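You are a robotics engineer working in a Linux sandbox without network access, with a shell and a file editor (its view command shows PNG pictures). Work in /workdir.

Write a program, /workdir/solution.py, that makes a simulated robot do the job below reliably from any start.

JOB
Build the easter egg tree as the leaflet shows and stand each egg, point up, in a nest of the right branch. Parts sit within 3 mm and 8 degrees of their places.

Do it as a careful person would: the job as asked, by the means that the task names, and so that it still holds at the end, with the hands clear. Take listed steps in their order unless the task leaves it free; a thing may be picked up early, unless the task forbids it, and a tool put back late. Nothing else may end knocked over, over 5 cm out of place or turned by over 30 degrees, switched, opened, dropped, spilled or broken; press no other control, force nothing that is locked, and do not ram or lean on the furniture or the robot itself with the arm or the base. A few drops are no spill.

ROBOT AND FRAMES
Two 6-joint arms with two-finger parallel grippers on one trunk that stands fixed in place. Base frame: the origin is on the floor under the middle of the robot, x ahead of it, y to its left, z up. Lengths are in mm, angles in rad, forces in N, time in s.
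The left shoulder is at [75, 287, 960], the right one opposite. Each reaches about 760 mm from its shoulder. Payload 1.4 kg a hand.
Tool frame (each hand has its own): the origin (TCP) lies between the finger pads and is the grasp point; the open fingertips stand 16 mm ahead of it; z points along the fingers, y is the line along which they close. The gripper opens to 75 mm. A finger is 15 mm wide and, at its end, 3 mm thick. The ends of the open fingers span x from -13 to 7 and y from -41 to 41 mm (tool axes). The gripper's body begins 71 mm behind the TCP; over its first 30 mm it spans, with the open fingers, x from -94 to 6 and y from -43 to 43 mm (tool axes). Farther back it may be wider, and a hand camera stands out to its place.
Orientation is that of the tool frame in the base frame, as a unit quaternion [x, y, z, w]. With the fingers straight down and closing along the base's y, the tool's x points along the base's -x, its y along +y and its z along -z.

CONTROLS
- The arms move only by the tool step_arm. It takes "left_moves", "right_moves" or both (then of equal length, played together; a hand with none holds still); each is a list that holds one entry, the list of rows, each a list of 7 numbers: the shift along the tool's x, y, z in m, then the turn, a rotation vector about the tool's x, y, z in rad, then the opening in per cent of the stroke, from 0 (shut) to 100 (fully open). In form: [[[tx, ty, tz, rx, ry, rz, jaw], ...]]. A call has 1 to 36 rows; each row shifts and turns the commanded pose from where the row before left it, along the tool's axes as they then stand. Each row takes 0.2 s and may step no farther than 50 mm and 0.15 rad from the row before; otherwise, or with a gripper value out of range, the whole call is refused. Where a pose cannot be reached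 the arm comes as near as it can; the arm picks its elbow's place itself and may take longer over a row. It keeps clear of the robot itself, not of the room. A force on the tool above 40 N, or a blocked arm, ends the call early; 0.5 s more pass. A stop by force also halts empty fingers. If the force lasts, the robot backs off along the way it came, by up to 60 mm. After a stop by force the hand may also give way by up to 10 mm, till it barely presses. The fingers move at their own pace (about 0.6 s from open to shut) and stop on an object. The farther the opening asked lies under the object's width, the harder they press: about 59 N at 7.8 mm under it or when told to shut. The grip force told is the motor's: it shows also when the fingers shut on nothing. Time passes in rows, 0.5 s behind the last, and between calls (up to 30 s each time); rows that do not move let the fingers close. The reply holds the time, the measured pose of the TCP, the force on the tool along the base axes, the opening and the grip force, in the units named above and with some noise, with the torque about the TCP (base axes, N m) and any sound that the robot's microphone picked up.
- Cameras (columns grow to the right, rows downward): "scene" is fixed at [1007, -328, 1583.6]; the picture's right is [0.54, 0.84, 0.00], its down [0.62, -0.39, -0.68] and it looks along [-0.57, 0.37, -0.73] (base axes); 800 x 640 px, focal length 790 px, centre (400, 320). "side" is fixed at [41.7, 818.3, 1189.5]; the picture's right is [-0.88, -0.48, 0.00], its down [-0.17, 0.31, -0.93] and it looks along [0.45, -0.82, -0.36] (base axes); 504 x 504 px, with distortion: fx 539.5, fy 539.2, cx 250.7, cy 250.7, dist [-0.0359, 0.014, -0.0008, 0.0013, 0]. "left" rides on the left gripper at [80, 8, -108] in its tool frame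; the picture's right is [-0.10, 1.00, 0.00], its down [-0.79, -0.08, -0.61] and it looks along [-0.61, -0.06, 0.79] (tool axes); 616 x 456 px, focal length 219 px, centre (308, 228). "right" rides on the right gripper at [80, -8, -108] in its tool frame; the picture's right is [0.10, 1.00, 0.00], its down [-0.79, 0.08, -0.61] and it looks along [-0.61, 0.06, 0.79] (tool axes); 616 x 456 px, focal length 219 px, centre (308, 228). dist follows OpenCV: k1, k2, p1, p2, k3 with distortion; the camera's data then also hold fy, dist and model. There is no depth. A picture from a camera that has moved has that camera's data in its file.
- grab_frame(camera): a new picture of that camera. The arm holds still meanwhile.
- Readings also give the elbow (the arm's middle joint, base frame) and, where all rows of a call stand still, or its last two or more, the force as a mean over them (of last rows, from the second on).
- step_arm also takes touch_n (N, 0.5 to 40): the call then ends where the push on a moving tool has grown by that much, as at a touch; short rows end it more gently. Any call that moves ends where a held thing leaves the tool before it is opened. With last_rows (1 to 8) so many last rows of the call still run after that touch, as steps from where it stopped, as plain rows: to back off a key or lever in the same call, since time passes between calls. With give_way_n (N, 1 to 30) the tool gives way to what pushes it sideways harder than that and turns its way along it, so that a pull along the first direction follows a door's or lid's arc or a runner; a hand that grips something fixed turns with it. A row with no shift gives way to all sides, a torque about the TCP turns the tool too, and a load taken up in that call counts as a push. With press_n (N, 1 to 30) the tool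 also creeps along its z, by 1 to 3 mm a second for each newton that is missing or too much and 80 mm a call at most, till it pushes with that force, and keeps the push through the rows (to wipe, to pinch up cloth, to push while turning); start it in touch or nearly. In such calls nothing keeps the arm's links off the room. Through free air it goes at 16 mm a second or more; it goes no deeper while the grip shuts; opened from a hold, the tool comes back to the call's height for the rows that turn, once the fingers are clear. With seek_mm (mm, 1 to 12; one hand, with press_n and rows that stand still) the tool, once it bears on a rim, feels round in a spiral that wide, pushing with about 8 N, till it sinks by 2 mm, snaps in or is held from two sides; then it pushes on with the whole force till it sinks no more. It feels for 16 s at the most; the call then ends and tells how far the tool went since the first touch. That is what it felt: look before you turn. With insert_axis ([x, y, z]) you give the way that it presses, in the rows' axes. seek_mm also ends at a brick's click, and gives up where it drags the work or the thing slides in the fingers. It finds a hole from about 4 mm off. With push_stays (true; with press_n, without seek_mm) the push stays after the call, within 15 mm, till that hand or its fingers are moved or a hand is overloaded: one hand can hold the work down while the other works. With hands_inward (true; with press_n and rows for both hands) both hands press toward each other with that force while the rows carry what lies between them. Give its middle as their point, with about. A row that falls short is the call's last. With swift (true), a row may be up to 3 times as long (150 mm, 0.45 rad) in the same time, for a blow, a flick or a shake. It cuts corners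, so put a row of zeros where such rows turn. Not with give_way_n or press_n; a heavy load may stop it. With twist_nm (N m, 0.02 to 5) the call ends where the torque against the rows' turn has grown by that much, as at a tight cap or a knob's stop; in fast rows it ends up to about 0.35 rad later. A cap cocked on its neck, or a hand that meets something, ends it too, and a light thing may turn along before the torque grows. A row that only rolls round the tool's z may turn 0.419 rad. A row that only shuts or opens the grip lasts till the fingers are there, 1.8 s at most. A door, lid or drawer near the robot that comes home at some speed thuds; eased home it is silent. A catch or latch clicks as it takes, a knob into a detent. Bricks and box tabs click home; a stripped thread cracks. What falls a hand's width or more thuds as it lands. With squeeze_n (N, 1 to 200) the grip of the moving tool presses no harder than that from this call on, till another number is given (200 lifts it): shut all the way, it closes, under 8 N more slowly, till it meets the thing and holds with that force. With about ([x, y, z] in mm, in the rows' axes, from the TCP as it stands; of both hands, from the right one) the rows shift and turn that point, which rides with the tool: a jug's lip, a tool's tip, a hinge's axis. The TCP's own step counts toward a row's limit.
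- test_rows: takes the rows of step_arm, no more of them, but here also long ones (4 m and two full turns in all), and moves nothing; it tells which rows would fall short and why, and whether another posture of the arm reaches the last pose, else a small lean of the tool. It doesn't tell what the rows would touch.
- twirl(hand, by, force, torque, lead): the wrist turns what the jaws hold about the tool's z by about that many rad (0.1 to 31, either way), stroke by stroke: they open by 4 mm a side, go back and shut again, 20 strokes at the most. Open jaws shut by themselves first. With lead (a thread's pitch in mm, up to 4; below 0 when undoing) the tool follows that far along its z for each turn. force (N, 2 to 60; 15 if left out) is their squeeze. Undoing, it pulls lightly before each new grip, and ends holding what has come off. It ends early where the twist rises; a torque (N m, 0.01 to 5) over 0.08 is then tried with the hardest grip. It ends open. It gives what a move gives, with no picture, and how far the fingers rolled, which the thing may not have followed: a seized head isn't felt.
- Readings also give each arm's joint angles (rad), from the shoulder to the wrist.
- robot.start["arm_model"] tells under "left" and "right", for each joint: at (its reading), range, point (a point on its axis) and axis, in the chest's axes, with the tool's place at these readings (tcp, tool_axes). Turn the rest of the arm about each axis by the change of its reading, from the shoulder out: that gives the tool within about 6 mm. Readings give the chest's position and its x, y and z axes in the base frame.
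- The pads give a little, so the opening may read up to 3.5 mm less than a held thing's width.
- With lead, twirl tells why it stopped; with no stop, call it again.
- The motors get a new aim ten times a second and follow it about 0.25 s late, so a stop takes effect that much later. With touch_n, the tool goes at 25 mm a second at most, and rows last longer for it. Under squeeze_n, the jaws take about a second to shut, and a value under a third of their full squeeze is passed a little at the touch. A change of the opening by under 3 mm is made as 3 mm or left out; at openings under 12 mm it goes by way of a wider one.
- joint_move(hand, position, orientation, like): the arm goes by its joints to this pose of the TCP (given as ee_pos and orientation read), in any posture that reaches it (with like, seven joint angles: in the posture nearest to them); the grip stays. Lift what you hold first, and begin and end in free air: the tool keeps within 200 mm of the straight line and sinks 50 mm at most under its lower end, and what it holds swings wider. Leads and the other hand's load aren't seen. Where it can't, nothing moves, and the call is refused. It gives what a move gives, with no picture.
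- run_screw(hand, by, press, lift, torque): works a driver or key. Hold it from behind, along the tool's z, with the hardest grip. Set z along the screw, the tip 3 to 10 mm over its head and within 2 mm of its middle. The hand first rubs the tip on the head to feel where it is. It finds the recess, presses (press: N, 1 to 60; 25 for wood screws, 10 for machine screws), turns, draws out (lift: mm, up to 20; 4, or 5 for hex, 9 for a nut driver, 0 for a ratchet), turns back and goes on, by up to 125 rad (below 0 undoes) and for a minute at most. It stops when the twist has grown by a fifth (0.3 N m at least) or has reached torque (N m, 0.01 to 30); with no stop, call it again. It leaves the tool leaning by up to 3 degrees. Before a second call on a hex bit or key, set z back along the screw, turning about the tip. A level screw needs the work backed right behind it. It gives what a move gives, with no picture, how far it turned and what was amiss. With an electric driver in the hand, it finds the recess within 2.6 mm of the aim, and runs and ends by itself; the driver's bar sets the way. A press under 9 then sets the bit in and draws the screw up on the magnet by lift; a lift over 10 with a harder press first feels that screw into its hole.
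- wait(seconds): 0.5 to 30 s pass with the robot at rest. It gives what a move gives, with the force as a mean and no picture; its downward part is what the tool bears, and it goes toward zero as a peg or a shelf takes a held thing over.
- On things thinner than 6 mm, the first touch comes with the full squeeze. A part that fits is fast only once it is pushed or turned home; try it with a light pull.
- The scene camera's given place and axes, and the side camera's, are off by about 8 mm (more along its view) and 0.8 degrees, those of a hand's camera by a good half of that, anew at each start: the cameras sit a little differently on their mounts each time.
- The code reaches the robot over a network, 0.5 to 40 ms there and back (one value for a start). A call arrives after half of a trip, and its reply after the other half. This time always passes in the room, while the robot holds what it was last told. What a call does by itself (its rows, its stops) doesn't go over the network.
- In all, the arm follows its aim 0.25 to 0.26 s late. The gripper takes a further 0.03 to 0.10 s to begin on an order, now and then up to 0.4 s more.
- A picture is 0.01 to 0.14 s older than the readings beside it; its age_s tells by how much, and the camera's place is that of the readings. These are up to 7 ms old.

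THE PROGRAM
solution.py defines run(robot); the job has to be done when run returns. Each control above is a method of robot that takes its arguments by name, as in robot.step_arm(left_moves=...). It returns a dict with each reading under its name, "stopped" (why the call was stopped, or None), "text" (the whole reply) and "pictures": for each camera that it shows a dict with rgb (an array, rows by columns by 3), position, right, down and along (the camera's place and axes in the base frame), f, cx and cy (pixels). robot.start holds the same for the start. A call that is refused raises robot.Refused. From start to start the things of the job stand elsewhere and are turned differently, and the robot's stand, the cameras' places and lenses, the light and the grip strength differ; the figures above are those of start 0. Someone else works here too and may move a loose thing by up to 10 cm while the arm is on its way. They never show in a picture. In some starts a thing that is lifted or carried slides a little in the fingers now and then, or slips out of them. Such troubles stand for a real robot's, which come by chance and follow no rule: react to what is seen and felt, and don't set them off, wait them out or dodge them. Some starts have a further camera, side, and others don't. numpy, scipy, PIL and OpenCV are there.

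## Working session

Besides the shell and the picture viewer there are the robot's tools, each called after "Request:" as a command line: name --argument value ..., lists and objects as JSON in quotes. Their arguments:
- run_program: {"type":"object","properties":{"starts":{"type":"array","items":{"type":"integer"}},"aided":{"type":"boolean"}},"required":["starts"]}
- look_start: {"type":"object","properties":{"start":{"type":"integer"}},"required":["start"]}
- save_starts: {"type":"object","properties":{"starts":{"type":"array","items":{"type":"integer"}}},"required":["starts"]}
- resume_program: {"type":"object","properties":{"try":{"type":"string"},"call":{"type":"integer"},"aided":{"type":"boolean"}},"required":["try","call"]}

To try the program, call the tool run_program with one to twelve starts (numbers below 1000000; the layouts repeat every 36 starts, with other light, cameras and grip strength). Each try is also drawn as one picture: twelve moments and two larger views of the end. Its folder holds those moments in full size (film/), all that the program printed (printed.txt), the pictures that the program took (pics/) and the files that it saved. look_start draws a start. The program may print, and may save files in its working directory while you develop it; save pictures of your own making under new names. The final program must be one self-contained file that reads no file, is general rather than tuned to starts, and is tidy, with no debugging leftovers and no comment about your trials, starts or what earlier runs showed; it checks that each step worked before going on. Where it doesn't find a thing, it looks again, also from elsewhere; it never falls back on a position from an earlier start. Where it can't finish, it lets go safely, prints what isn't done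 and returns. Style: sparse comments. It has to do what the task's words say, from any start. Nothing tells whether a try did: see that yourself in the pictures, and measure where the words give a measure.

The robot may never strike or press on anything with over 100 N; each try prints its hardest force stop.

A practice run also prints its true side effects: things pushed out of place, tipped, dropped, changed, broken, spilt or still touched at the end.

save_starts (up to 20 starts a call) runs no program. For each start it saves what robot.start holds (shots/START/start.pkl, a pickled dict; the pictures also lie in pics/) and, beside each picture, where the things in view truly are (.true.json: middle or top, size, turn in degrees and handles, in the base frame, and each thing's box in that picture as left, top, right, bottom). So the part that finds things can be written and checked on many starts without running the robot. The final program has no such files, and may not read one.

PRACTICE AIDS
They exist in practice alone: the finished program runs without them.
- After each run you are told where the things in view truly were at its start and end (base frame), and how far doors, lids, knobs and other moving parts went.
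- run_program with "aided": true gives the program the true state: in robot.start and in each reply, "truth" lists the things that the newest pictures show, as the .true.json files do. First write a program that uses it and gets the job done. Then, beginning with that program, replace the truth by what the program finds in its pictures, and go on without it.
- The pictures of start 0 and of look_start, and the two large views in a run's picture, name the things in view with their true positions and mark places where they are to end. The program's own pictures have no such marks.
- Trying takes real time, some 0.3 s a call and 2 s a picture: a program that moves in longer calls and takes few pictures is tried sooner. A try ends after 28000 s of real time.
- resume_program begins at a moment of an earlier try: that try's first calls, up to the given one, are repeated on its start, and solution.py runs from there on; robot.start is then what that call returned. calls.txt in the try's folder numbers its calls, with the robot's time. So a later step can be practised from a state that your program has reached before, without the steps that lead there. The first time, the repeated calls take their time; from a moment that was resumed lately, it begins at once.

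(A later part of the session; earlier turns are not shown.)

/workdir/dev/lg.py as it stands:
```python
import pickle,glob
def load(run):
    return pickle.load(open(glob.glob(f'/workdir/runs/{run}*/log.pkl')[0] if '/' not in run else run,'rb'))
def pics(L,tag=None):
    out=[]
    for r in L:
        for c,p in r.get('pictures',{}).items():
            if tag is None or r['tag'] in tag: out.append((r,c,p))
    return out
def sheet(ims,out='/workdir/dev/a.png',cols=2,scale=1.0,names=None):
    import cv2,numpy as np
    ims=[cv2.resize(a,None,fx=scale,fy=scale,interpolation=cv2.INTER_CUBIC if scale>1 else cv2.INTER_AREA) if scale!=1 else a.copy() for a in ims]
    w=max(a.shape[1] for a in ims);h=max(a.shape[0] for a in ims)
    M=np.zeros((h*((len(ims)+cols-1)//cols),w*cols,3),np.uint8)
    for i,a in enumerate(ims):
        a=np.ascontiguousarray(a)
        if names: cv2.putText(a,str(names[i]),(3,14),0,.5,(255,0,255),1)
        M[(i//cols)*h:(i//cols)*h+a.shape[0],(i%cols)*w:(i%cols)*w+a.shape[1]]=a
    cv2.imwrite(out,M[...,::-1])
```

Request:
run_program --starts '[0]'

```text
start 0: the program ran to its end; ended at 501 s after 317 calls; force stops 0; side effects: none; picture: runs/008_start0/film.png
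truly, at the start (base frame, mm): trunk piece middle [317.0, -25.0, 783.0], turned 142.0 degrees; long branch middle [520.0, 285.0, 760.0], turned -90.0 degrees; red easter egg middle [520.0, -115.0, 779.0], turned -90.0 degrees; red easter egg middle [440.0, -115.0, 779.0], turned -90.0 degrees; trunk piece middle [340.0, -127.0, 783.0], turned -90.0 degrees; middle branch middle [440.0, 285.0, 760.0], turned -90.0 degrees; blue easter egg middle [520.0, -190.0, 779.0], turned -90.0 degrees; blue easter egg middle [440.0, -190.0, 779.0], turned -90.0 degrees; trunk piece middle [340.0, -189.0, 783.0], turned -90.0 degrees; short branch middle [360.0, 285.0, 760.0], turned -90.0 degrees; yellow easter egg middle [520.0, -265.0, 779.0], turned -90.0 degrees; yellow easter egg middle [440.0, -265.0, 779.0], turned -90.0 degrees; wooden bird middle [340.0, -260.0, 782.0], turned -90.0 degrees; egg tree foot middle [440.0, 60.0, 773.0], turned -90.0 degrees; pale work board middle [420.0, 60.0, 750.0], turned -90.0 degrees
truly, at the end (base frame, mm): trunk piece middle [440.0, 60.0, 853.0], turned 179.0 degrees; long branch middle [515.0, 62.0, 768.0], turned 69.0 degrees; red easter egg middle [520.0, -115.0, 779.0], turned -90.0 degrees; red easter egg middle [440.0, -115.0, 779.0], turned -90.0 degrees; trunk piece middle [439.0, 60.0, 899.0], turned -90.0 degrees; middle branch middle [440.0, 60.0, 864.0], turned 0.0 degrees; blue easter egg middle [520.0, -190.0, 779.0], turned -90.0 degrees; blue easter egg middle [440.0, -190.0, 779.0], turned -90.0 degrees; trunk piece middle [440.0, 60.0, 809.0], turned -91.0 degrees; short branch middle [440.0, 60.0, 910.0], turned -90.0 degrees; yellow easter egg middle [520.0, -265.0, 779.0], turned -90.0 degrees; yellow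 easter egg middle [440.0, -265.0, 779.0], turned -90.0 degrees; wooden bird middle [340.0, -260.0, 782.0], turned -90.0 degrees; egg tree foot middle [440.0, 60.0, 773.0], turned -90.0 degrees; pale work board middle [420.0, 60.0, 750.0], turned -90.0 degrees; egg tree leaflet middle [774.0, 13.0, 873.0], turned -86.0 degrees
truly, parts that move: shoe brush drawer slides from 0 (shut) to 192 (open) mm: 0 at the start, 0 to 0 on the way, 0 at the end
trunk piece placed [ 0.2 -0.  -0. ] [-0.   0.6  0.5] 194 0.81
the left arm stopped: stopped in row 9 (left hand): the held thing left the tool; the commanded pose is now the measured one
the long branch is not where it was
long branch placed [ 6.6  4.9 -1. ] [-0.1  0.5 -0.2] 362 0.41
trunk piece placed [-0.1  0.1 -1.6] [-0.2  0.5 -1.1] 221 0.85
middle branch placed [-0.4  0.2 -1.2] [ 1.5 -0.3 -0.2] 421 0.85
trunk piece placed [ 0.3  0.  -1.2] [-0.1  0.2 -0.6] 212 0.83
short branch placed [-0.1  0.1  1. ] [-0.3 -0.   0.2] 444 0.91
no hold takes the bird to its place
no hold takes the bird to its place
no hold takes the bird to its place
no hold takes the bird to its place
no hold takes the bird to its place
no hold takes the bird to its place
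no hold takes the bird to its place
no hold takes the bird to its place
no hold takes the bird to its place
no hold takes the bird to its place
Not done: the bird is not in its place
```

View /workdir/runs/008_start0/film.png

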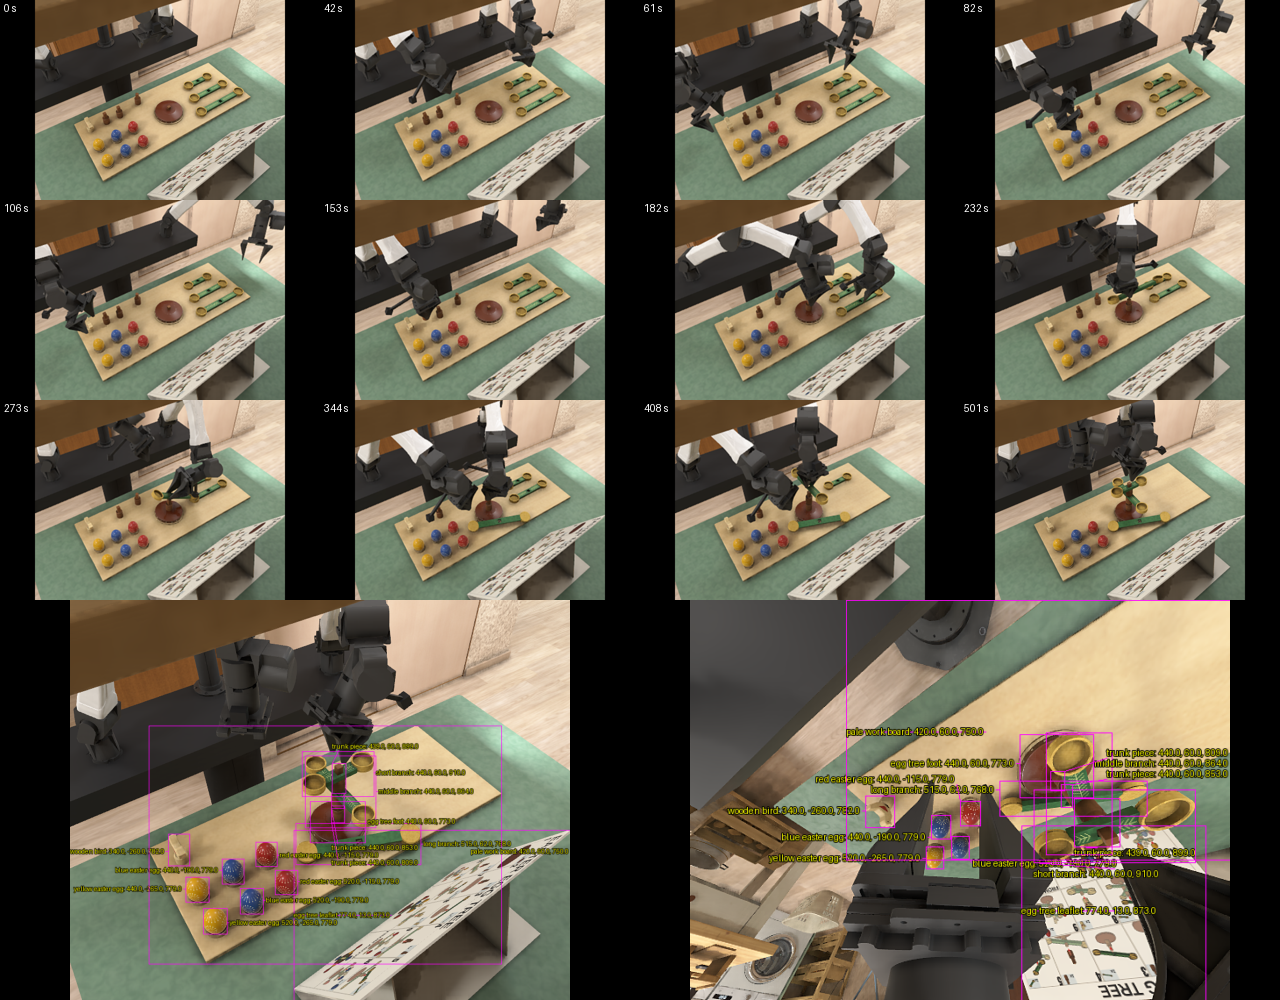

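```bash
cd /workdir && sed -n 305,322p src/f_job.py; wc -l runs/008_start0/log.txt; head -120 runs/008_start0/log.txt | cut -c1-220
```

```text
            raise Mishap(f'no hold on the {part.kind}')
        if part.kind in EGGS and not lying and not part.parent:
            self.rings.append(apply(inv(self.board.T), start[:3, 3]) * (1, 1, 0))
        # The pads square the part up and bring it to the middle between them.
        tool, point = arm.hand.T, apply(part.T, grasp.point)
        squared = part.T @ pose(grasp.point, turn(0, grasp.roll)) @ pose(-grasp.point)
        part.put(shifted(squared, -tool[:3, 1] * apply(inv(tool), point)[1]), (1, 1, 2 if grasp.roll else 0.4, 2, 2, 3))
        self.look([arm])
        part.put(part.T, (0.3, 0.3, 0.3, 1, 1, 1), arm.eye)
        arm.held = part
        arm.line(shifted(arm.hand.T, UP * HOVER))

    def tool_for(self, arm, T):
        return T @ inv(arm.held.T) @ arm.hand.T

    def track(self, arms, slip):
        """Look, allowing for the held part having slid by about `slip` mm, and try wider if it does not fit."""
        arm, part = arms[0], arms[0].held
399 runs/008_start0/log.txt
[4 4s] search 10.5s missing [] fo [18.8 -0.8 -0.4] lean 1.8 hd -0.9 q1.31; pe [19.7 -0.4 -0.4] lean 0.6 hd 0.2 q0.00; lb [100.  225.1   0.3] lean 0.5 hd 90.0 q1.42; mb [ 20.  224.8   0.3] lean 1.4 hd 90.0 q1.52; sb [-60.
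[4 4s] board [430.9  58.5 752. ] lean 0.0 hd -0.9 hands [array([-5.5, -1.3,  3. ]), array([-3.5,  0.3,  1.6])]
[5 19s] watch 0.3s right True eye-target [ -45.6 -167.   121.8]
[6 19s] look#1 r 6.5mm 1.1deg  0.2s
[6 19s] search 2.7s missing [] bi [ -84.3 -301.3   -0. ] lean 0.2 hd -102.1 q0.57
[7 24s] watch 0.2s right True eye-target [ -46.  -167.5  118. ]
[8 24s] look#2 r 0.8mm 0.4deg  0.2s
[8 24s] search 1.3s missing [] bi [-206.  303.    1.] lean 95.8 hd 24.5 q0.94
[9 30s] watch 0.3s left True eye-target [-11.7 130.4 263.6]
[10 30s] look#3 l 6.2mm 0.3deg bo:24/54 bi:115/36 0.3s
[10 30s] search 2.4s missing [] bi [-212.2  352.   -12. ] lean 0.9 hd -90.1 q0.86
[11 36s] watch 0.3s right True eye-target [ -29.5 -166.8  120.2]
[12 36s] look#4 r 3.1mm 0.5deg  0.2s
[12 36s] search 1.4s missing [] bi [-194.5  272.6  -11.8] lean 0.1 hd 108.4 q0.91
[13 42s] watch 0.3s left True eye-target [158.   77.1 199.1]
[14 42s] look#5 l 2.3mm 0.8deg bi:117/48 0.2s
[14 42s] search 2.8s missing [] bi [-232.4  338.7  -12. ] lean 0.3 hd -172.2 q0.66
[15 49s] watch 0.3s right True eye-target [-157.7  -56.2  120.6]
[16 49s] look#6 r 0.5mm 0.2deg pe:17/59 0.2s
[16 49s] search 1.7s missing [] bi [-215.6   64.6  -11.8] lean 0.2 hd 95.6 q0.88
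[17 54s] watch 0.3s left True eye-target [173.2 127.4 119.4]
[18 54s] look#7 l 2.0mm 0.6deg bi:143/11 0.2s
[18 54s] search 2.7s missing [] bi [-211.6   19.4  -12.1] lean 0.1 hd -134.5 q0.88
[19 61s] watch 0.3s left True eye-target [-106.6  129.9  121.5]
[20 61s] look#8 l 1.7mm 0.4deg  0.2s
[20 61s] search 1.8s missing [] bi [-236.7 -193.7    1.4] lean 98.6 hd -174.3 q1.21
[21 67s] watch 0.3s right True eye-target [ 116.7 -106.7  226.5]
[22 67s] look#9 r 1.0mm 0.4deg bi:127/17 0.2s
[22 67s] search 2.5s missing [] bi [-230.7 -278.3  -12. ] lean 0.4 hd 149.3 q0.70
[23 72s] watch 0.2s left True eye-target [-31.9 167.  121.1]
[24 72s] look#10 l 1.0mm 0.2deg  0.2s
[24 72s] search 1.7s missing ['bird'] 
[25 77s] watch 0.2s right True eye-target [-108.9 -128.5  121. ]
[26 77s] look#11 r 1.2mm 0.2deg  0.2s
[26 77s] search 1.3s missing [] bi [-179.2  324.7  -12.2] lean 0.2 hd 103.3 q1.01
[27 82s] watch 0.4s left True eye-target [144.6 209.  165.8]
[28 82s] look#12 l 2.1mm 0.3deg bi:114/23 0.2s
[28 82s] search 2.2s missing [] bi [-158.3  271.1   -0.1] lean 0.1 hd -115.7 q0.51
[29 87s] watch 0.2s right True eye-target [  43.6 -168.6  119.5]
[30 87s] look#13 r 0.7mm 0.2deg  0.2s
[30 87s] search 1.6s missing [] bi [-76.6 530.5   1.6] lean 96.5 hd -179.2 q0.87
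[31 91s] watch 0.2s left True eye-target [-41.5 144.6 203.1]
[32 91s] look#14 l 1.1mm 0.2deg bi:131/27 0.2s
[32 91s] search 2.4s missing ['bird'] 
[33 97s] watch 0.3s left True eye-target [-48.  173.4 115.1]
[34 97s] look#15 l 1.9mm 0.4deg  0.2s
[34 97s] search 1.2s missing [] bi [-200.6  -65.9    1.8] lean 94.8 hd 110.8 q0.91
[35 101s] watch 0.3s right True eye-target [  47.7 -150.4  222.6]
[36 101s] look#16 r 1.2mm 0.2deg bi:114/50 0.2s
[36 101s] search 2.3s missing [] bi [-206.4  -50.3  -11.9] lean 2.1 hd 89.6 q0.93
[37 106s] watch 0.3s right True eye-target [ -45.7 -166.9  119.5]
[38 106s] look#17 r 0.8mm 0.2deg  0.2s
[38 106s] search 1.3s missing [] bi [-221.9  294.1    1.6] lean 94.4 hd -179.7 q0.90
[39 112s] watch 0.3s left True eye-target [ 53.5 120.5 264.7]
[40 112s] look#18 l 2.0mm 0.4deg fo:24/29 bi:112/37 0.2s
[40 112s] search 2.0s missing [] bi [-205.   235.7  -11.8] lean 1.3 hd 89.1 q0.91
[41 118s] watch 0.3s right True eye-target [ -30.6 -166.6  121. ]
[42 118s] look#19 r 0.4mm 0.1deg  0.2s
[42 118s] search 1.3s missing [] bi [-193.7  236.2  -11.8] lean 0.4 hd -78.6 q0.94
[43 122s] watch 0.3s left True eye-target [219.2  77.6 199.3]
[44 122s] look#20 l 1.3mm 0.2deg bi:111/41 0.2s
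[44 122s] search 1.9s missing [] bi [-212.1  291.4  -12. ] lean 0.2 hd 176.9 q0.51
[45 128s] watch 0.2s right True eye-target [-157.3  -55.2  120.5]
[46 128s] look#21 r 0.5mm 0.0deg  0.2s
[46 128s] search 1.3s missing [] bi [-215.6   68.1  -12. ] lean 0.1 hd 95.7 q0.97
[47 133s] watch 0.2s left True eye-target [175.2 125.8 120. ]
[48 133s] look#22 l 0.5mm 0.2deg bi:142/10 0.2s
[48 133s] search 2.4s missing [] bi [-239.1   -8.8  -12.2] lean 0.1 hd 45.3 q0.78
[48 133s] plan 0.5s trunk piece [ 347.7 -127.6  752.5] lean 0.5 hd -0.4 cost 1.4 right to peg [450.2  57.7 777.6] tilt -20 roll 0
[48 133s] plan 0.5s trunk piece [326.4 -24.3 752.2] lean 0.8 hd -32.9 cost 1.3 left to peg [450.2  57.7 777.6] tilt -10 roll 0
[48 133s] plan 0.4s trunk piece [ 346.7 -189.4  751.3] lean 0.3 hd -0.7 cost 1.2 right to peg [450.2  57.7 777.6] tilt -20 roll 0
[49 140s] travel 0.1s right err [-1.9 -0.8 -1.8]
[50 140s] look#23 r 0.6mm 0.1deg lb:65/43 mb:89/54 sb:41/59 bi:82/41 0.2s
[51 142s]   line r err [ 0.8 -0.5  0.8] F [ 0.8 -0.1  2.5]
[52 142s] look#24 r 0.4mm 0.0deg fo:52/60 mb:56/39 sb:42/50 bi:75/57 0.2s
[53 145s]   grip r (0,) 27.0 17.6
[54 145s] look#25 r 0.1mm 0.0deg fo:41/56 mb:49/49 sb:17/41 bi:88/42 0.2s
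[55 147s]   line r err [-0.   0.3 -0.2] F [-0.4 -0.7 -4.1]
[57 159s] travel 0.5s right err [-2.4  1.5  1.4]
[58 162s] watch 0.6s left True eye-target [-226.4  141.9  182.9]
[60 162s] look#26 r 2.6mm 0.4deg l 1.4mm 0.2deg held [-0.2 -0.7  1.6] [ 2.7 -0.4 -1.8] tp:173/83 0.4s
[61 164s]   line r err [ 1.8 -2.1  2.3] F [-8.1 -8.  -0.4]
[63 164s] look#27 r 0.9mm 0.3deg l 0.1mm 0.0deg held [-0.1 -0.  -0. ] [-0.   0.  -0.1] tp:27/59 tp:173/77 0.4s
[64 166s]   hit r err [ 1.3 -1.2  2.4]
[64 166s]   miss 1.73 h 5.4 [0.72, -1.73]
[65 168s]   hit r err [0.3 0.  0.5]
[65 168s]   miss 0.15 h 3.5 [0.15, -0.02]
[67 168s] look#28 r 0.1mm 0.1deg l 0.2mm 0.0deg held [ 0.1  0.  -0. ] [-0.  -0.1 -0.1] tp:176/79 0.4s
[67 168s]   miss 0.24 h 3.1 [0.09, -0.24]
[68 170s]   dip r moved [-0.7 -0.9 -3.6] F [-0.3 -1.1  2.1]
[68 170s]   miss 0.42 h -0.6 [0.04, -0.42]
[69 171s]   line r err [0.4 0.9 1.8] F [ 3.5  3.8 -0.1]
[69 171s]   miss 2.21 h -5.2 [1.64, 2.2]
[70 173s]   line r err [0.  0.3 1.1] F [-5.7 -6.3  2.1]
[72 173s] look#29 r 0.4mm 0.1deg l 0.2mm 0.0deg held [ 0.3  0.5 -0.8] [ 0.1 -0.4  0.2] tp:170/79 0.4s
[73 174s]   grip r (37.0,) 36.9 0.1
[74 176s]   line r err [-2.3 -1.1 -9.7] F [-0.4 -0.5 -3.3]
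[76 176s] look#30 r 0.7mm 0.1deg l 0.1mm 0.0deg tp:48/52 0.4s
[76 176s] >> trunk piece placed [ 0.2 -0.  -0. ] [-0.   0.6  0.5] 194 0.81
[76 176s] plan 0.1s long branch [534.6 281.8 752.3] lean 0.3 hd 89.1 cost 0.6 left to trunk piece [450.6  57.9 811.7] tilt -10 roll 0
[77 182s] travel 0.2s left err [ 2.2 -2.4  3. ]
[78 182s] look#31 l 2.5mm 0.6deg  0.2s
[79 184s]   line l err [ 0.1 -3.   1. ] F [-1.6 -0.6  3. ]
[80 184s] look#32 l 0.3mm 0.0deg  0.2s
[81 186s]   hit l err [ 0.5  0.9 -0.4]
[82 186s] look#33 l 0.1mm 0.0deg  0.2s
[83 189s]   grip l (0,) 24.7 16.3
[84 189s] look#34 l 0.2mm 0.1deg  0.2s
[85 191s]   line l err [-2.3 -0.2 -8. ] F [-0.8 -0.8 -2.3]
[87 201s] REPLY step_arm stopped in row 9 (left hand): the held thing left the tool; the commanded pose is now the measured one []
[89 203s] >> the left arm stopped: stopped in row 9 (left hand): the held thing left the tool; the commanded pose is now the measured one
[90 208s] watch 0.3s right True eye-target [-102.9 -131.7  122.1]
[91 208s] look#35 r 1.5mm 0.3deg bi:77/29 0.2s
[91 208s] search 0.0s missing ['long branch'] 
[92 211s] watch 0.2s right True eye-target [ -27.4 -165.9  119. ]
[93 211s] look#36 r 1.0mm 0.1deg bi:111/41 0.2s
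[93 211s] search 0.2s missing [] lb [ 95.9 220.5  -0.3] lean 0.2 hd 61.7 q1.27
[93 211s] plan 0.1s long branch [530.3 277.5 751.7] lean 0.2 hd 60.8 cost 0.6 left to trunk piece [450.6  57.8 811.5] tilt -10 roll 0
[94 214s] travel 0.0s left err [-0.3  0.8  0.3]
[95 214s] look#37 l 0.6mm 0.2deg lb:283/45 0.2s
```

```bash
cd /workdir && sed -n 120,399p runs/008_start0/log.txt | grep -v 'search\|watch' | cut -c1-200 | head -230
```

```text
[95 214s] look#37 l 0.6mm 0.2deg lb:283/45 0.2s
[95 214s] >> the long branch is not where it was
[95 214s] plan 0.1s long branch [530.8 268.7 752.5] lean 1.4 hd 61.6 cost 0.6 left to trunk piece [450.6  57.8 811.5] tilt -10 roll 0
[96 216s] travel 0.0s left err [-0.6 -0.8 -1. ]
[97 216s] look#38 l 0.2mm 0.1deg lb:279/58 0.2s
[98 218s]   line l err [0.5 1.  2.1] F [0.  0.4 1.8]
[99 218s] look#39 l 0.6mm 0.0deg lb:317/56 0.2s
[100 220s]   grip l (0,) 26.8 16.9
[101 220s] look#40 l 0.2mm 0.0deg lb:260/55 0.2s
[102 222s]   line l err [-2.2 -0.2 -8.9] F [-0.9 -0.4 -3.4]
[103 229s] travel 0.2s left err [-0.3 -3.  -2.4]
[106 232s] look#41 l 2.3mm 0.4deg r 1.6mm 0.2deg held [-0.4 -0.2  1. ] [-0.6  0.9  0. ] bi:166/18 lb:435/49 0.3s
[107 234s]   line l err [-1.4  1.2 -6.1] F [ 6.1 -2.7 -1.1]
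[109 234s] look#42 l 0.7mm 0.2deg r 0.4mm 0.1deg held [0.3 0.  0.2] [ 0.  -0.1 -0. ] bi:163/17 lb:436/53 0.4s
[110 237s]   hit l err [-1.3  1.8 -2.2]
[110 237s]   miss 1.47 h 0.8 [-0.86, 1.48]
[111 239s]   hit l err [-0.9  1.4 -0.9]
[111 239s]   miss 1.32 h 2.1 [-0.75, 1.33]
[112 241s]   hit l err [-0.3 -0.3 -0.2]
[112 241s]   miss 0.38 h 2.8 [-0.27, -0.38]
[114 241s] look#43 l 0.2mm 0.1deg r 0.2mm 0.0deg held [ 0.  0. -0.] [-0. -0.  0.] mb:155/39 sb:136/53 bi:160/13 lb:500/52 0.4s
[114 241s]   miss 12.43 h 5.2 [-0.67, 12.43]
[115 245s]   hit l err [-1.   2.4 -1.5]
[115 245s]   miss 2.54 h 1.5 [-0.85, 2.54]
[116 247s]   hit l err [-0.1  0.2 -0.4]
[116 247s]   miss 0.31 h 2.6 [0.07, 0.31]
[118 247s] look#44 l 0.5mm 0.2deg r 0.2mm 0.0deg held [-0.   0.2  0. ] [-0.1 -0.   0. ] mb:155/36 sb:138/51 bi:76/38 lb:469/45 0.4s
[118 247s]   miss 6.28 h -1.5 [1.79, 6.28]
[119 250s]   hit l err [ 2.3  2.7 -3.6]
[119 250s]   miss 3.39 h -0.6 [3.39, 2.85]
[120 252s]   hit l err [ 0.4 -0.  -1.1]
[120 252s]   miss 0.76 h 1.9 [0.76, -0.04]
[122 252s] look#45 l 0.5mm 0.1deg r 0.2mm 0.0deg held [-0.   0.1 -0. ] [ 0.1 -0.1 -0. ] mb:155/44 sb:138/49 tp:150/53 bi:57/32 lb:524/47 ha:214/60 0.4s
[122 252s]   miss 7.21 h -2.8 [1.71, 7.21]
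[123 255s]   hit l err [-1.   1.1 -3. ]
[123 255s]   miss 1.36 h -0.0 [-0.47, 1.36]
[124 257s]   hit l err [ 0.8 -0.2 -0.2]
[124 257s]   miss 0.99 h 2.8 [0.99, -0.04]
[125 259s]   hit l err [-2.2  0.2 -0.9]
[125 259s]   miss 2.11 h 2.1 [-2.11, 0.23]
[127 259s] look#46 l 0.4mm 0.2deg r 0.1mm 0.0deg held [-0.   0.6  0.1] [0.  0.1 0.2] fo:166/41 mb:155/57 sb:138/46 tp:64/27 tp:218/37 bi:57/33 lb:617/56 ha:86/56 0.5s
[127 259s]   miss 1.75 h 2.7 [-1.75, 1.12]
[128 262s]   hit l err [ 1.4  0.4 -1.3]
[128 262s]   miss 1.90 h 1.7 [1.91, 0.34]
[129 264s]   hit l err [ 2.3 -0.3  2.2]
[129 264s]   miss 1.95 h 5.2 [1.95, -0.17]
[130 266s]   hit l err [-1.2  0.4 -0.9]
[130 266s]   miss 1.00 h 2.1 [-1.0, 0.31]
[132 266s] look#47 l 0.4mm 0.0deg r 0.0mm 0.0deg held [-0.1  0.1  0.1] [0.  0.1 0.1] bo:232/58 fo:173/45 mb:155/55 sb:138/54 tp:64/33 tp:217/39 bi:57/19 lb:613/54 ha:84/44 0.4s
[132 266s]   miss 2.39 h -10.3 [2.39, -0.85]
[133 269s]   hit l err [ 0.2 -0.3  0.6]
[133 269s]   miss 0.63 h 3.6 [0.18, -0.63]
[135 269s] look#48 l 0.2mm 0.1deg r 0.0mm 0.0deg held [-0.1 -0.1  0. ] [ 0.  -0.2  0.2] bo:232/60 fo:136/38 mb:155/57 sb:138/51 tp:48/19 tp:185/44 bi:57/28 lb:484/51 0.5s
[135 269s]   miss 6.85 h 4.7 [0.62, 6.84]
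[136 272s]   dip l moved [ -1.4   0.5 -11.3] F [-3.3  0.1  1.6]
[136 272s]   miss 6.93 h -6.6 [1.32, 6.91]
[137 273s]   line l err [-0.6  2.8  1.4] F [-1.1  1.7  6. ]
[139 273s] look#49 l 2.1mm 0.5deg r 0.0mm 0.0deg held [0.2 0.2 0.5] [ 0.1 -0.4  0.2] bo:234/43 fo:208/38 mb:145/46 sb:139/46 tp:57/7 tp:70/16 tp:118/25 bi:57/30 lb:561/43 ha:72/46 0.5s
[140 276s]   line l err [2.7 5.7 3.8] F [-8.1  0.9  6.7]
[142 276s] look#50 l 1.0mm 0.2deg r 0.0mm 0.0deg held [-0.  0.  0.] [ 0.1 -0.2 -0. ] bo:233/50 fo:207/37 mb:147/51 sb:139/38 tp:56/9 tp:70/11 tp:116/28 bi:57/35 lb:554/43 ha:73/40 0.5s
[143 278s]   grip l (34.7,) 34.6 0.0
[144 279s]   line l err [ 0.7 -1.3 -0.6] F [ 1.  -0.3 -2.6]
[146 279s] look#51 l 0.3mm 0.2deg r 0.0mm 0.0deg bo:147/59 fo:71/42 mb:155/38 sb:138/43 tp:59/54 tp:116/41 bi:57/33 lb:362/41 ha:185/59 0.5s
[146 279s] >> long branch placed [ 6.6  4.9 -1. ] [-0.1  0.5 -0.2] 362 0.41
[146 279s] plan 0.5s trunk piece [ 347.8 -127.8  752.4] lean 0.5 hd -0.2 cost 1.4 right to trunk piece [453.2  53.8 823.3] tilt -20 roll 0
[146 279s] plan 0.5s trunk piece [327.  -24.7 752.2] lean 0.6 hd -33.7 cost 1.3 left to trunk piece [453.2  53.8 823.3] tilt -10 roll 0
[148 293s] travel 0.4s left err [-3.6 -5.5 -2.9]
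[149 293s] look#52 l 2.2mm 0.4deg lb:134/36 0.2s
[150 295s]   line l err [-4.1 -3.9 -1.3] F [ 0.1 -0.5  2.9]
[151 295s] look#53 l 0.8mm 0.1deg mb:65/46 lb:113/39 0.2s
[152 297s]   hit l err [-2.3 -1.5  0.8]
[153 297s] look#54 l 0.2mm 0.0deg mb:67/51 lb:115/36 0.2s
[154 299s]   hit l err [-0.8 -2.4  1. ]
[155 299s] look#55 l 0.2mm 0.0deg mb:65/52 lb:117/38 0.2s
[156 302s]   hit l err [ 0.4 -1.2  0.1]
[157 302s] look#56 l 0.1mm 0.0deg mb:65/58 lb:115/37 0.2s
[158 304s]   grip l (0,) 26.8 16.7
[159 304s] look#57 l 0.2mm 0.1deg mb:65/55 lb:117/54 0.2s
[160 306s]   line l err [-1.5  1.8 -5.4] F [-1.2 -0.3 -3.1]
[161 309s] travel 0.1s left err [-1.1  0.3 -3. ]
[164 316s] look#58 l 2.2mm 0.1deg r 1.5mm 0.2deg held [-0.5 -0.3  0.5] [ 0.2 -0.5  0.4] tp:183/83 tp:108/59 bi:89/18 lb:648/38 0.7s
[165 317s]   line l err [-0.1 -1.1 -2.7] F [ 8.2 -5.7  0.9]
[167 317s] look#59 l 1.2mm 0.4deg r 0.4mm 0.1deg held [-0.   0.  -0.2] [-0.1  0.3  0. ] tp:181/85 tp:99/55 bi:89/15 lb:584/39 0.7s
[168 320s]   hit l err [ 0.1 -1.2 -0.3]
[168 320s]   miss 1.38 h 2.7 [0.1, -1.38]
[169 322s]   hit l err [-1.1 -1.1  0.2]
[169 322s]   miss 1.17 h 3.2 [-1.17, -1.09]
[170 324s]   hit l err [ 0.8 -0.2  0.9]
[170 324s]   miss 0.66 h 3.9 [0.66, -0.09]
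[172 324s] look#60 l 0.5mm 0.1deg r 0.5mm 0.1deg held [ 0.  -0.  -0.1] [ 0.1 -0.   0. ] tp:185/78 tp:82/59 bi:90/22 lb:579/37 0.5s
[172 324s]   miss 0.86 h 3.3 [0.86, -0.5]
[173 327s]   hit l err [ 0.5 -0.3 -0.3]
[173 327s]   miss 0.53 h 2.7 [0.53, -0.31]
[175 327s] look#61 l 0.3mm 0.1deg r 0.2mm 0.0deg held [ 0.  -0.  -0.1] [-0. -0. -0.] tp:186/76 bi:90/18 lb:584/39 0.5s
[175 327s]   miss 0.67 h 2.6 [0.46, -0.67]
[176 329s]   hit l err [-0.8 -0.3 -1.4]
[176 329s]   miss 0.58 h 1.6 [-0.58, -0.36]
[178 329s] look#62 l 0.2mm 0.0deg r 0.2mm 0.0deg held [ 0. -0. -0.] [-0.  -0.1 -0. ] tp:184/78 bi:89/20 lb:582/39 0.4s
[178 329s]   miss 0.76 h 1.6 [-0.76, -0.47]
[179 332s]   hit l err [0.3 0.9 1.3]
[179 332s]   miss 1.11 h 4.3 [0.1, 1.11]
[180 334s]   hit l err [ 0.3 -0.6  0.8]
[180 334s]   miss 0.54 h 3.8 [0.18, -0.53]
[182 334s] look#63 l 0.1mm 0.1deg r 0.2mm 0.0deg held [ 0.   0.  -0.1] [ 0. -0. -0.] tp:185/80 bi:89/13 lb:585/36 0.6s
[182 334s]   miss 0.47 h 3.9 [0.41, -0.47]
[183 336s]   dip l moved [-0.5  0.1 -2.6] F [-5.   2.5  2.6]
[183 336s]   miss 0.56 h 1.3 [0.42, -0.56]
[184 337s]   line l err [ 0.6 -0.1  8.1] F [ 7.3 -4.3  3.3]
[184 337s]   miss 0.54 h 1.1 [0.54, -0.08]
[185 338s]   line l err [ 0.6 -0.3  8.2] F [ 2.8 -1.3  7.5]
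[185 338s]   miss 0.49 h 1.2 [0.49, -0.36]
[186 340s]   line l err [-0.4 -0.2 -1.6] F [-8.3  4.9 -1.2]
[188 340s] look#64 l 0.4mm 0.1deg r 0.2mm 0.0deg held [-0.1  0.1 -1.1] [ 0.4 -0.6  0.1] tp:204/77 bi:89/18 lb:588/35 0.6s
[189 342s]   hit l err [-0.5  1.  -2.9]
[189 342s]   miss 0.66 h 0.1 [-0.0, 0.66]
[190 344s]   hit l err [-1.7 -0.7 -1.5]
[190 344s]   miss 1.41 h 1.5 [-1.41, -1.01]
[191 346s]   hit l err [-0.5 -0.9 -1.8]
[191 346s]   miss 1.15 h 1.2 [-0.02, -1.15]
[192 348s]   hit l err [-0.   0.1 -0.8]
[192 348s]   miss 0.20 h 2.2 [0.2, 0.07]
[194 348s] look#65 l 0.6mm 0.1deg r 0.1mm 0.0deg held [-0.1 -0.1  0. ] [ 0.1 -0.1  0.1] tp:189/81 bi:89/18 lb:584/35 ha:196/58 0.6s
[194 348s]   miss 0.53 h 1.6 [0.53, 0.27]
[195 350s]   dip l moved [-0.1  0.6 -2.4] F [-4.6  3.1  2. ]
[195 350s]   miss 0.88 h -0.9 [0.88, 0.66]
[196 352s]   line l err [0.1 0.8 5.6] F [ 8.2 -4.4  2.8]
[196 352s]   miss 0.63 h -1.4 [0.55, 0.63]
[197 353s]   line l err [0.4 1.1 5.6] F [ 6.1 -3.2  9.2]
[197 353s]   miss 0.99 h -1.4 [0.84, 0.99]
[198 354s]   line l err [0.  0.4 0.5] F [-4.7  3.  -2.6]
[200 354s] look#66 l 0.5mm 0.1deg r 0.1mm 0.0deg held [-0.1  0.1 -0.2] [ 0.1 -0.  -0. ] re:79/58 tp:195/81 bi:89/13 lb:586/34 ha:206/56 0.6s
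[201 357s]   hit l err [ 0.5 -0.6 -2.2]
[201 357s]   miss 0.97 h 0.8 [0.97, -0.91]
[202 359s]   hit l err [-0.7  1.  -2.6]
[202 359s]   miss 0.66 h 0.4 [-0.12, 0.66]
[203 361s]   hit l err [ 0.1 -0.2 -2.2]
[203 361s]   miss 0.69 h 0.8 [0.69, -0.53]
[204 363s]   hit l err [ 0.3  0.2 -2. ]
[204 363s]   miss 0.76 h 1.0 [0.76, -0.04]
[205 365s]   hit l err [ 1.1 -0.2  0.4]
[205 365s]   miss 1.15 h 3.4 [1.15, -0.27]
[207 365s] look#67 l 0.9mm 0.2deg r 0.1mm 0.0deg held [-0.1 -0.1 -0. ] [-0.1  0.  -0. ] re:47/60 tp:190/81 bi:89/24 lb:586/37 ha:196/59 0.7s
[207 365s]   miss 1.53 h 2.7 [1.53, 0.32]
[208 368s]   hit l err [ 0.1 -0.4 -1.2]
[208 368s]   miss 0.53 h 1.8 [0.37, -0.52]
[210 368s] look#68 l 0.2mm 0.0deg r 0.0mm 0.0deg held [-0.1 -0.1  0. ] [-0.1  0.   0. ] tp:189/76 bi:89/19 lb:582/36 ha:197/56 0.6s
[210 368s]   miss 0.91 h 1.9 [0.51, -0.91]
[211 370s]   hit l err [ 0.1 -0.   0.4]
[211 370s]   miss 0.04 h 3.4 [-0.02, 0.04]
[213 370s] look#69 l 0.8mm 0.1deg r 0.0mm 0.0deg held [-0.1 -0.1 -0. ] [0. 0. 0.] re:45/58 tp:189/54 bi:89/20 lb:582/39 ha:198/58 0.6s
[213 370s]   miss 1.90 h 0.3 [0.3, -1.9]
[214 373s]   hit l err [ 0.2 -0.1 -0.7]
[214 373s]   miss 0.33 h 2.3 [0.33, -0.2]
[216 373s] look#70 l 0.5mm 0.1deg r 0.0mm 0.0deg held [ 0.1  0.  -0.1] [ 0.  -0.1 -0.1] re:46/54 tp:198/76 bi:89/12 lb:639/38 ha:198/57 0.5s
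[216 373s]   miss 1.00 h 2.3 [1.0, -0.24]
[217 376s]   hit l err [-0.7  0.  -0.6]
[217 376s]   miss 0.60 h 2.4 [-0.6, -0.02]
[219 376s] look#71 l 0.3mm 0.0deg r 0.0mm 0.0deg held [-0.  0. -0.] [-0.   0.1 -0. ] re:45/53 tp:197/78 bi:89/24 lb:636/42 ha:196/59 0.5s
[219 376s]   miss 0.62 h 2.3 [-0.63, -0.49]
[220 378s]   dip l moved [-1.5  0.3 -7.5] F [-5.5  2.3 -0.1]
[220 378s]   miss 0.93 h -5.2 [-0.7, -0.93]
[221 379s]   line l err [ 1.  -0.3 -0.6] F [ 7.7 -3.6  1.1]
[223 379s] look#72 l 0.5mm 0.1deg r 0.0mm 0.0deg held [-0.   0.1 -0.1] [-0.   0.2  0. ] re:51/59 tp:198/80 bi:89/16 lb:621/42 0.7s
[224 381s]   grip l (36.5,) 36.7 0.0
[225 383s]   line l err [ 0.2 -0.3 -2.5] F [-1.1  0.4 -3.1]
[227 383s] look#73 l 0.2mm 0.1deg r 0.0mm 0.0deg re:41/51 re:79/53 bi:89/22 lb:593/42 ha:217/58 0.7s
[227 383s] >> trunk piece placed [-0.1  0.1 -1.6] [-0.2  0.5 -1.1] 221 0.85
[227 383s] plan 0.1s middle branch [454.9 281.2 752.1] lean 0.5 hd 89.5 cost 0.7 left to trunk piece [449.1  57.2 855.9] tilt -20 roll 0
[228 390s] travel 0.6s left err [1.7 1.1 1.5]
[229 390s] look#74 l 1.0mm 0.2deg bi:86/45 lb:100/34 0.2s
[230 392s]   line l err [-1.9  0.3 -1.6] F [0.6 0.5 3.4]
[231 392s] look#75 l 0.3mm 0.1deg bi:86/44 0.2s
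[232 394s]   hit l err [-1.1 -1.4 -1.8]
[233 394s] look#76 l 0.8mm 0.1deg  0.2s
[234 396s]   hit l err [-0.7 -1.3 -1.6]
[235 396s] look#77 l 0.2mm 0.0deg  0.2s
[236 399s]   grip l (0,) 24.7 16.5
[237 399s] look#78 l 0.2mm 0.0deg bi:86/58 0.2s
[238 401s]   line l err [-0.8 -0.6 -0.3] F [-1.2 -0.5 -4.1]
[239 408s] travel 0.5s left err [-0.2 -1.4  3.4]
[242 411s] look#79 l 1.9mm 0.4deg r 1.3mm 0.3deg held [-0.  0.  0.] [ 0.2 -0.   0. ] mb:406/85 tp:108/39 bi:72/53 lb:432/40 0.5s
[243 413s]   line l err [-0.7 -0.4 -0.3] F [ 5.3 -4.2  1.6]
[245 413s] look#80 l 0.6mm 0.1deg r 0.2mm 0.1deg held [ 0.   0.  -0.1] [ 0.  -0.1 -0. ] mb:417/90 tp:109/37 bi:72/42 lb:463/33 0.5s
[246 416s]   hit l err [-0.2 -0.8 -0.5]
[246 416s]   miss 0.83 h 2.5 [-0.31, -0.82]
[247 418s]   hit l err [-0.2  0.4 -1.8]
[247 418s]   miss 0.28 h 1.2 [-0.09, 0.28]
[249 418s] look#81 l 0.8mm 0.1deg r 0.2mm 0.1deg held [ 0.   0.1 -0.2] [-0.1 -0.1 -0. ] mb:439/88 tp:106/36 bi:71/46 lb:470/38 0.5s
[249 418s]   miss 0.25 h 0.1 [-0.25, 0.21]
[250 420s]   dip l moved [-0.8 -0.1 -5.2] F [-3.5  2.3 -0.3]
[250 420s]   miss 0.38 h -5.0 [-0.39, -0.23]
[251 421s]   line l err [-0.1  0.2  0.3] F [ 2.6 -1.3  0.4]
[253 421s] look#82 l 0.6mm 0.1deg r 0.1mm 0.0deg held [ 0.1  0.1 -0.4] [ 0.1 -0.4 -0.1] mb:438/88 sb:89/60 bi:71/49 lb:494/35 0.5s
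[254 423s]   grip l (34.7,) 34.6 0.0
[255 425s]   line l err [ 0.4  0.5 -0.9] F [ 0.2  0.2 -3.8]
[257 425s] look#83 l 1.0mm 0.2deg r 0.1mm 0.0deg bi:70/47 lb:470/38 0.5s
[257 425s] >> middle branch placed [-0.4  0.2 -1.2] [ 1.5 -0.3 -0.2] 421 0.85
[257 425s] plan 0.5s trunk piece [ 345.9 -128.7  752.2] lean 0.1 hd -2.1 cost 1.6 left to trunk piece [449.8  56.5 867.6] tilt -20 roll 0
[259 438s] travel 0.4s left err [ 2.  -1.2  2.6]
[260 438s] look#84 l 2.0mm 0.2deg fo:61/57 lb:120/57 0.2s
[261 440s]   line l err [ 1.8 -0.8  3.3] F [ 0.4 -1.2  2.2]
[262 440s] look#85 l 0.3mm 0.1deg lb:118/34 0.2s
[263 442s]   hit l err [ 0.6 -0.3  2.3]
[264 442s] look#86 l 0.3mm 0.1deg lb:116/46 0.2s
[265 444s]   hit l err [ 0.5 -0.   1.7]
[266 444s] look#87 l 0.5mm 0.1deg lb:114/41 0.2s
[267 446s]   grip l (0,) 27.0 17.2
[268 446s] look#88 l 0.1mm 0.0deg lb:114/42 0.2s
[269 448s]   line l err [-0.1  1.  -2.9] F [ 0.1  0.8 -4.5]
[270 451s] travel 0.2s left err [ 0.4  2.7 -1.5]
[273 455s] look#89 l 1.4mm 0.4deg r 1.0mm 0.2deg held [-0.2  0.3  0.4] [-0.1 -0.1  0.1] tp:170/84 lb:403/37 0.5s
[274 457s]   line l err [ 0.6  0.  -0.5] F [0.3 0.2 2.4]
[276 457s] look#90 l 0.6mm 0.2deg r 0.1mm 0.0deg held [-0.1  0.1  0. ] [ 0.   0.  -0.1] tp:166/87 lb:411/33 0.5s
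[277 459s]   hit l err [-0.2  0.5 -2.4]
[277 459s]   miss 0.38 h 0.6 [0.13, 0.38]
[279 459s] look#91 l 0.4mm 0.1deg r 0.2mm 0.0deg held [-0.  0. -0.] [ 0.1  0.  -0. ] tp:167/87 lb:424/32 0.4s
[279 459s]   miss 0.34 h 0.2 [-0.33, 0.22]
[280 461s]   dip l moved [-0.9 -0.4 -4.4] F [-0.8 -0.3  0.7]
[280 461s]   miss 0.78 h -4.2 [-0.79, -0.43]
[281 462s]   line l err [ 0.2 -0.4  1.4] F [ 5.4 -2.9  1.3]
[283 462s] look#92 l 0.5mm 0.1deg r 0.2mm 0.0deg held [-0.  -0.1 -0.2] [ 0.1  0.3 -0.2] tp:166/81 lb:433/34 0.5s
[284 464s]   line l err [-0.2  0.3 -0.1] F [ 7.8 -4.6  1.1]
[286 464s] look#93 l 0.1mm 0.0deg r 0.1mm 0.0deg held [ 0.2 -0.2 -0.3] [-0.1 -0.1 -0.1] tp:164/85 lb:438/37 0.5s
[287 466s]   grip l (37.0,) 37.2 0.0
[288 467s]   line l err [-0.4  0.6 -0.4] F [-1.4  0.6 -3. ]
[290 467s] look#94 l 0.4mm 0.1deg r 0.1mm 0.0deg lb:405/38 0.5s
[290 467s] >> trunk piece placed [ 0.3  0.  -1.2] [-0.1  0.2 -0.6] 212 0.83
[290 467s] plan 0.1s short branch [374.2 283.4 751.7] lean 0.3 hd 89.1 cost 1.1 left to trunk piece [450.7  56.8 900.6] tilt -30 roll 0
[291 474s] travel 0.6s left err [-3.  -0.2 -3.9]
[292 474s] look#95 l 1.9mm 0.3deg bi:69/55 lb:16/44 0.2s
```

```bash
cd /workdir && cat dev/v2.py; cat dev/t22.py; ls runs/008_start0 runs/008_start0/film; ls runs/008_start0/pics | head -5; ls -la --time-style=full-iso runs/008_start0 | head -20
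```

```text
import pickle,json,sys,time,glob,os
for _f in ('a_geom','b_shapes','c_vision','d_arm','e_plan','f_job'): exec(compile(open(f'/workdir/src/{_f}.py').read(),_f,'exec'))
sys.path.insert(0,'/workdir/dev')
from lg import sheet
np.set_printoptions(precision=2,suppress=True,linewidth=200)
def rundir(r): return glob.glob(f'/workdir/runs/{r}')[0]
def picture(run,call,cam):
    f=sorted((x for x in glob.glob(f'{rundir(run)}/pics/*.png') if '/000_' not in x),key=lambda x:int(os.path.basename(x).split('_')[0]))[call-1][:-4];assert cam in f[-6:],f;p=json.load(open(f+'.json'));p['rgb']=cv2.imread(f+'.png')[...,::-1].copy();return p
class Replay:
    class Refused(Exception): pass
    def __init__(s,run,call): s.run,s.call=run,call
    def grab_frame(s,camera):
        s.call+=1;return {'pictures':{camera:picture(s.run,s.call,camera)}}
_snaps={}
def snaps(run):
    if run not in _snaps: _snaps[run]=pickle.load(open(rundir(run)+'/snaps.pkl','rb'))
    return _snaps[run]
def restore(run,k,which='after'):
    sn=snaps(run)[k];st=sn[which];job=Job.__new__(Job);B=[]
    for kind,local,cov,par in st['bodies']:
        b=Body(local) if kind=='eye' else Thing(kind,local,np.ones(6));b.local,b.cov=local.copy(),cov.copy();B.append(b)
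    for b,x in zip(B,st['bodies']): b.parent=B[x[3]] if x[3] is not None else None
    job.board,job.parts,job.tree,job.rings=B[0],B[1:-4],[B[i] for i in st['tree']],list(st['rings']);job.arms=[];job.table,job.leaflet,job.platform,job.layer=surroundings(job.board);job.searching=False
    for b,c in zip(B,st.get('checked',[])): b.checked=c
    for k_,v in st.get('job',{}).items(): setattr(job,k_,v)
    job.robot=Replay(run,sn['before']['pic'] if 'before' in sn else st['pic']-2)
    for i,d in enumerate(st['arms']):
        a=Arm.__new__(Arm);vars(a).update({k:(v.copy() if hasattr(v,'copy') else v) for k,v in d.items()});a.hand,a.eye=B[-4+i],B[-2+i];a.held=B[d['held']] if d['held'] is not None else None;a.hand.solids=hand_shape(a.opening);a.robot=job.robot;job.arms.append(a)
    return job,[a for n in sn['arms'] for a in job.arms if a.name==n]
def overlay(view,things,centre=None,half=60,size=500,draw=True,gamma=1):
    H,W=view.raw.shape[:2]
    if centre is None: s=size/W*1.0;o=np.zeros(2);wh=(size,int(H*s))
    else: s=size/2/half;o=view.project(np.array(centre,float))-half;wh=(size,size)
    a=cv2.warpAffine(view.raw,np.array([[s,0,-o[0]*s],[0,s,-o[1]*s]]),wh,flags=cv2.INTER_CUBIC if s>1 else cv2.INTER_AREA)
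    if gamma!=1: a=np.uint8(255*(a/255.)**gamma)
    if draw:
        m=view.outline(things,things)
        for p in (m.u-o)*s: cv2.circle(a,tuple(map(int,np.round(p*8))),10 if s>2 else 5,(255,0,255) if s<=2 else (0,255,255),-1,cv2.LINE_AA,3)
    return a
def views_of(job,arms):
    out=[]
    for a in arms:
        p=job.robot.grab_frame(a.name)['pictures'][a.name];v=View(p,a.eye);v.raw=p['rgb'];out.append(v)
    return out
exec(open('/workdir/dev/v2.py').read())
exec(open('/workdir/dev/v1.py').read().split("def kind_of")[1].split("def camT")[0].join(["def kind_of",""]))
C=pickle.load(open('/workdir/dev/cams2.pkl','rb'))
for c in C:
    if c['f']<.75 or c['h']!='right' or c['tag'] not in('survey','r1','r2','start','birdside','birdback','r3'): continue
    o=[o for o in c['tr'] if 'bird' in o['name']][0]
    things=[t for t in truth_things(c['tr']) if t.kind!='bird'];B=[t for t in things if t.kind=='board'][0]
    eye=Body(c['T']);hand=Thing('hand',c['T']@inv(c['g']) if 0 else c['T']@inv(inv(c['Tr'])@c['T']),np.ones(6));hand.solids=hand_shape(c['w'])
    hand.local=c['T']@inv(pose([80,-8,-108],Rotation.from_matrix(np.array([[.1,1,0],[-.79,.08,-.61],[-.61,.06,.79]]).T).as_matrix()));things.append(hand)
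    v=View(c['p'],eye);v.balance(things)
    if not v.inside(v.project(np.array(o['centre'],float)),15): continue
    g=np.mgrid[-200:161:4,-520:521:4].reshape(2,-1).T;spots=apply(B.T,np.c_[g,np.where((abs(g)<(150,370)).all(1),0,-12)])
    t0=time.time();cs=bird_candidates([v],things,spots);t=find([v],things,'bird',spots)
    print(c['st'],c['tag'],'true',o['centre'],o['yaw']+90,o['tilt'],'| s %.1f'%cs[0][1],None if t is None else (np.round(apply(t.T,(0,0,30))),round(heading(t.T)/DEG),round(lean(t.T)/DEG),round(t.quality,2)),'%.1fs'%(time.time()-t0))
runs/008_start0:
calls.txt
film
film.png
log.txt
pics
printed.txt
snaps.pkl
solution.py

runs/008_start0/film:
00_0s.png
01_42s.png
02_61s.png
03_82s.png
04_106s.png
05_153s.png
06_182s.png
07_232s.png
08_273s.png
09_344s.png
10_408s.png
11_501s.png
000_left.json
000_left.png
000_right.json
000_right.png
000_scene.json
total 7216
drwxr-xr-x  4 agent agent    4096 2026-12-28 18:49:27.107858627 +0000 .
drwxr-xr-x 14 agent agent    4096 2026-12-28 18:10:30.563760076 +0000 ..
-rw-r--r--  1 agent agent    6815 1970-01-01 00:00:00.000000000 +0000 calls.txt
drwxr-xr-x  2 agent agent    4096 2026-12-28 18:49:27.079858626 +0000 film
-rw-r--r--  1 agent agent 1504938 1970-01-01 00:00:00.000000000 +0000 film.png
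-rw-r--r--  1 agent agent   26007 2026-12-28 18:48:52.719857177 +0000 log.txt
drwxr-xr-x  2 agent agent   12288 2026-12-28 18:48:50.815738769 +0000 pics
-rw-r--r--  1 agent agent     935 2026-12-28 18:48:52.719857177 +0000 printed.txt
-rw-r--r--  1 agent agent 5732882 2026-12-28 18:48:52.771857179 +0000 snaps.pkl
-rw-r--r--  1 agent agent   76099 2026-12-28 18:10:30.569561146 +0000 solution.py
```

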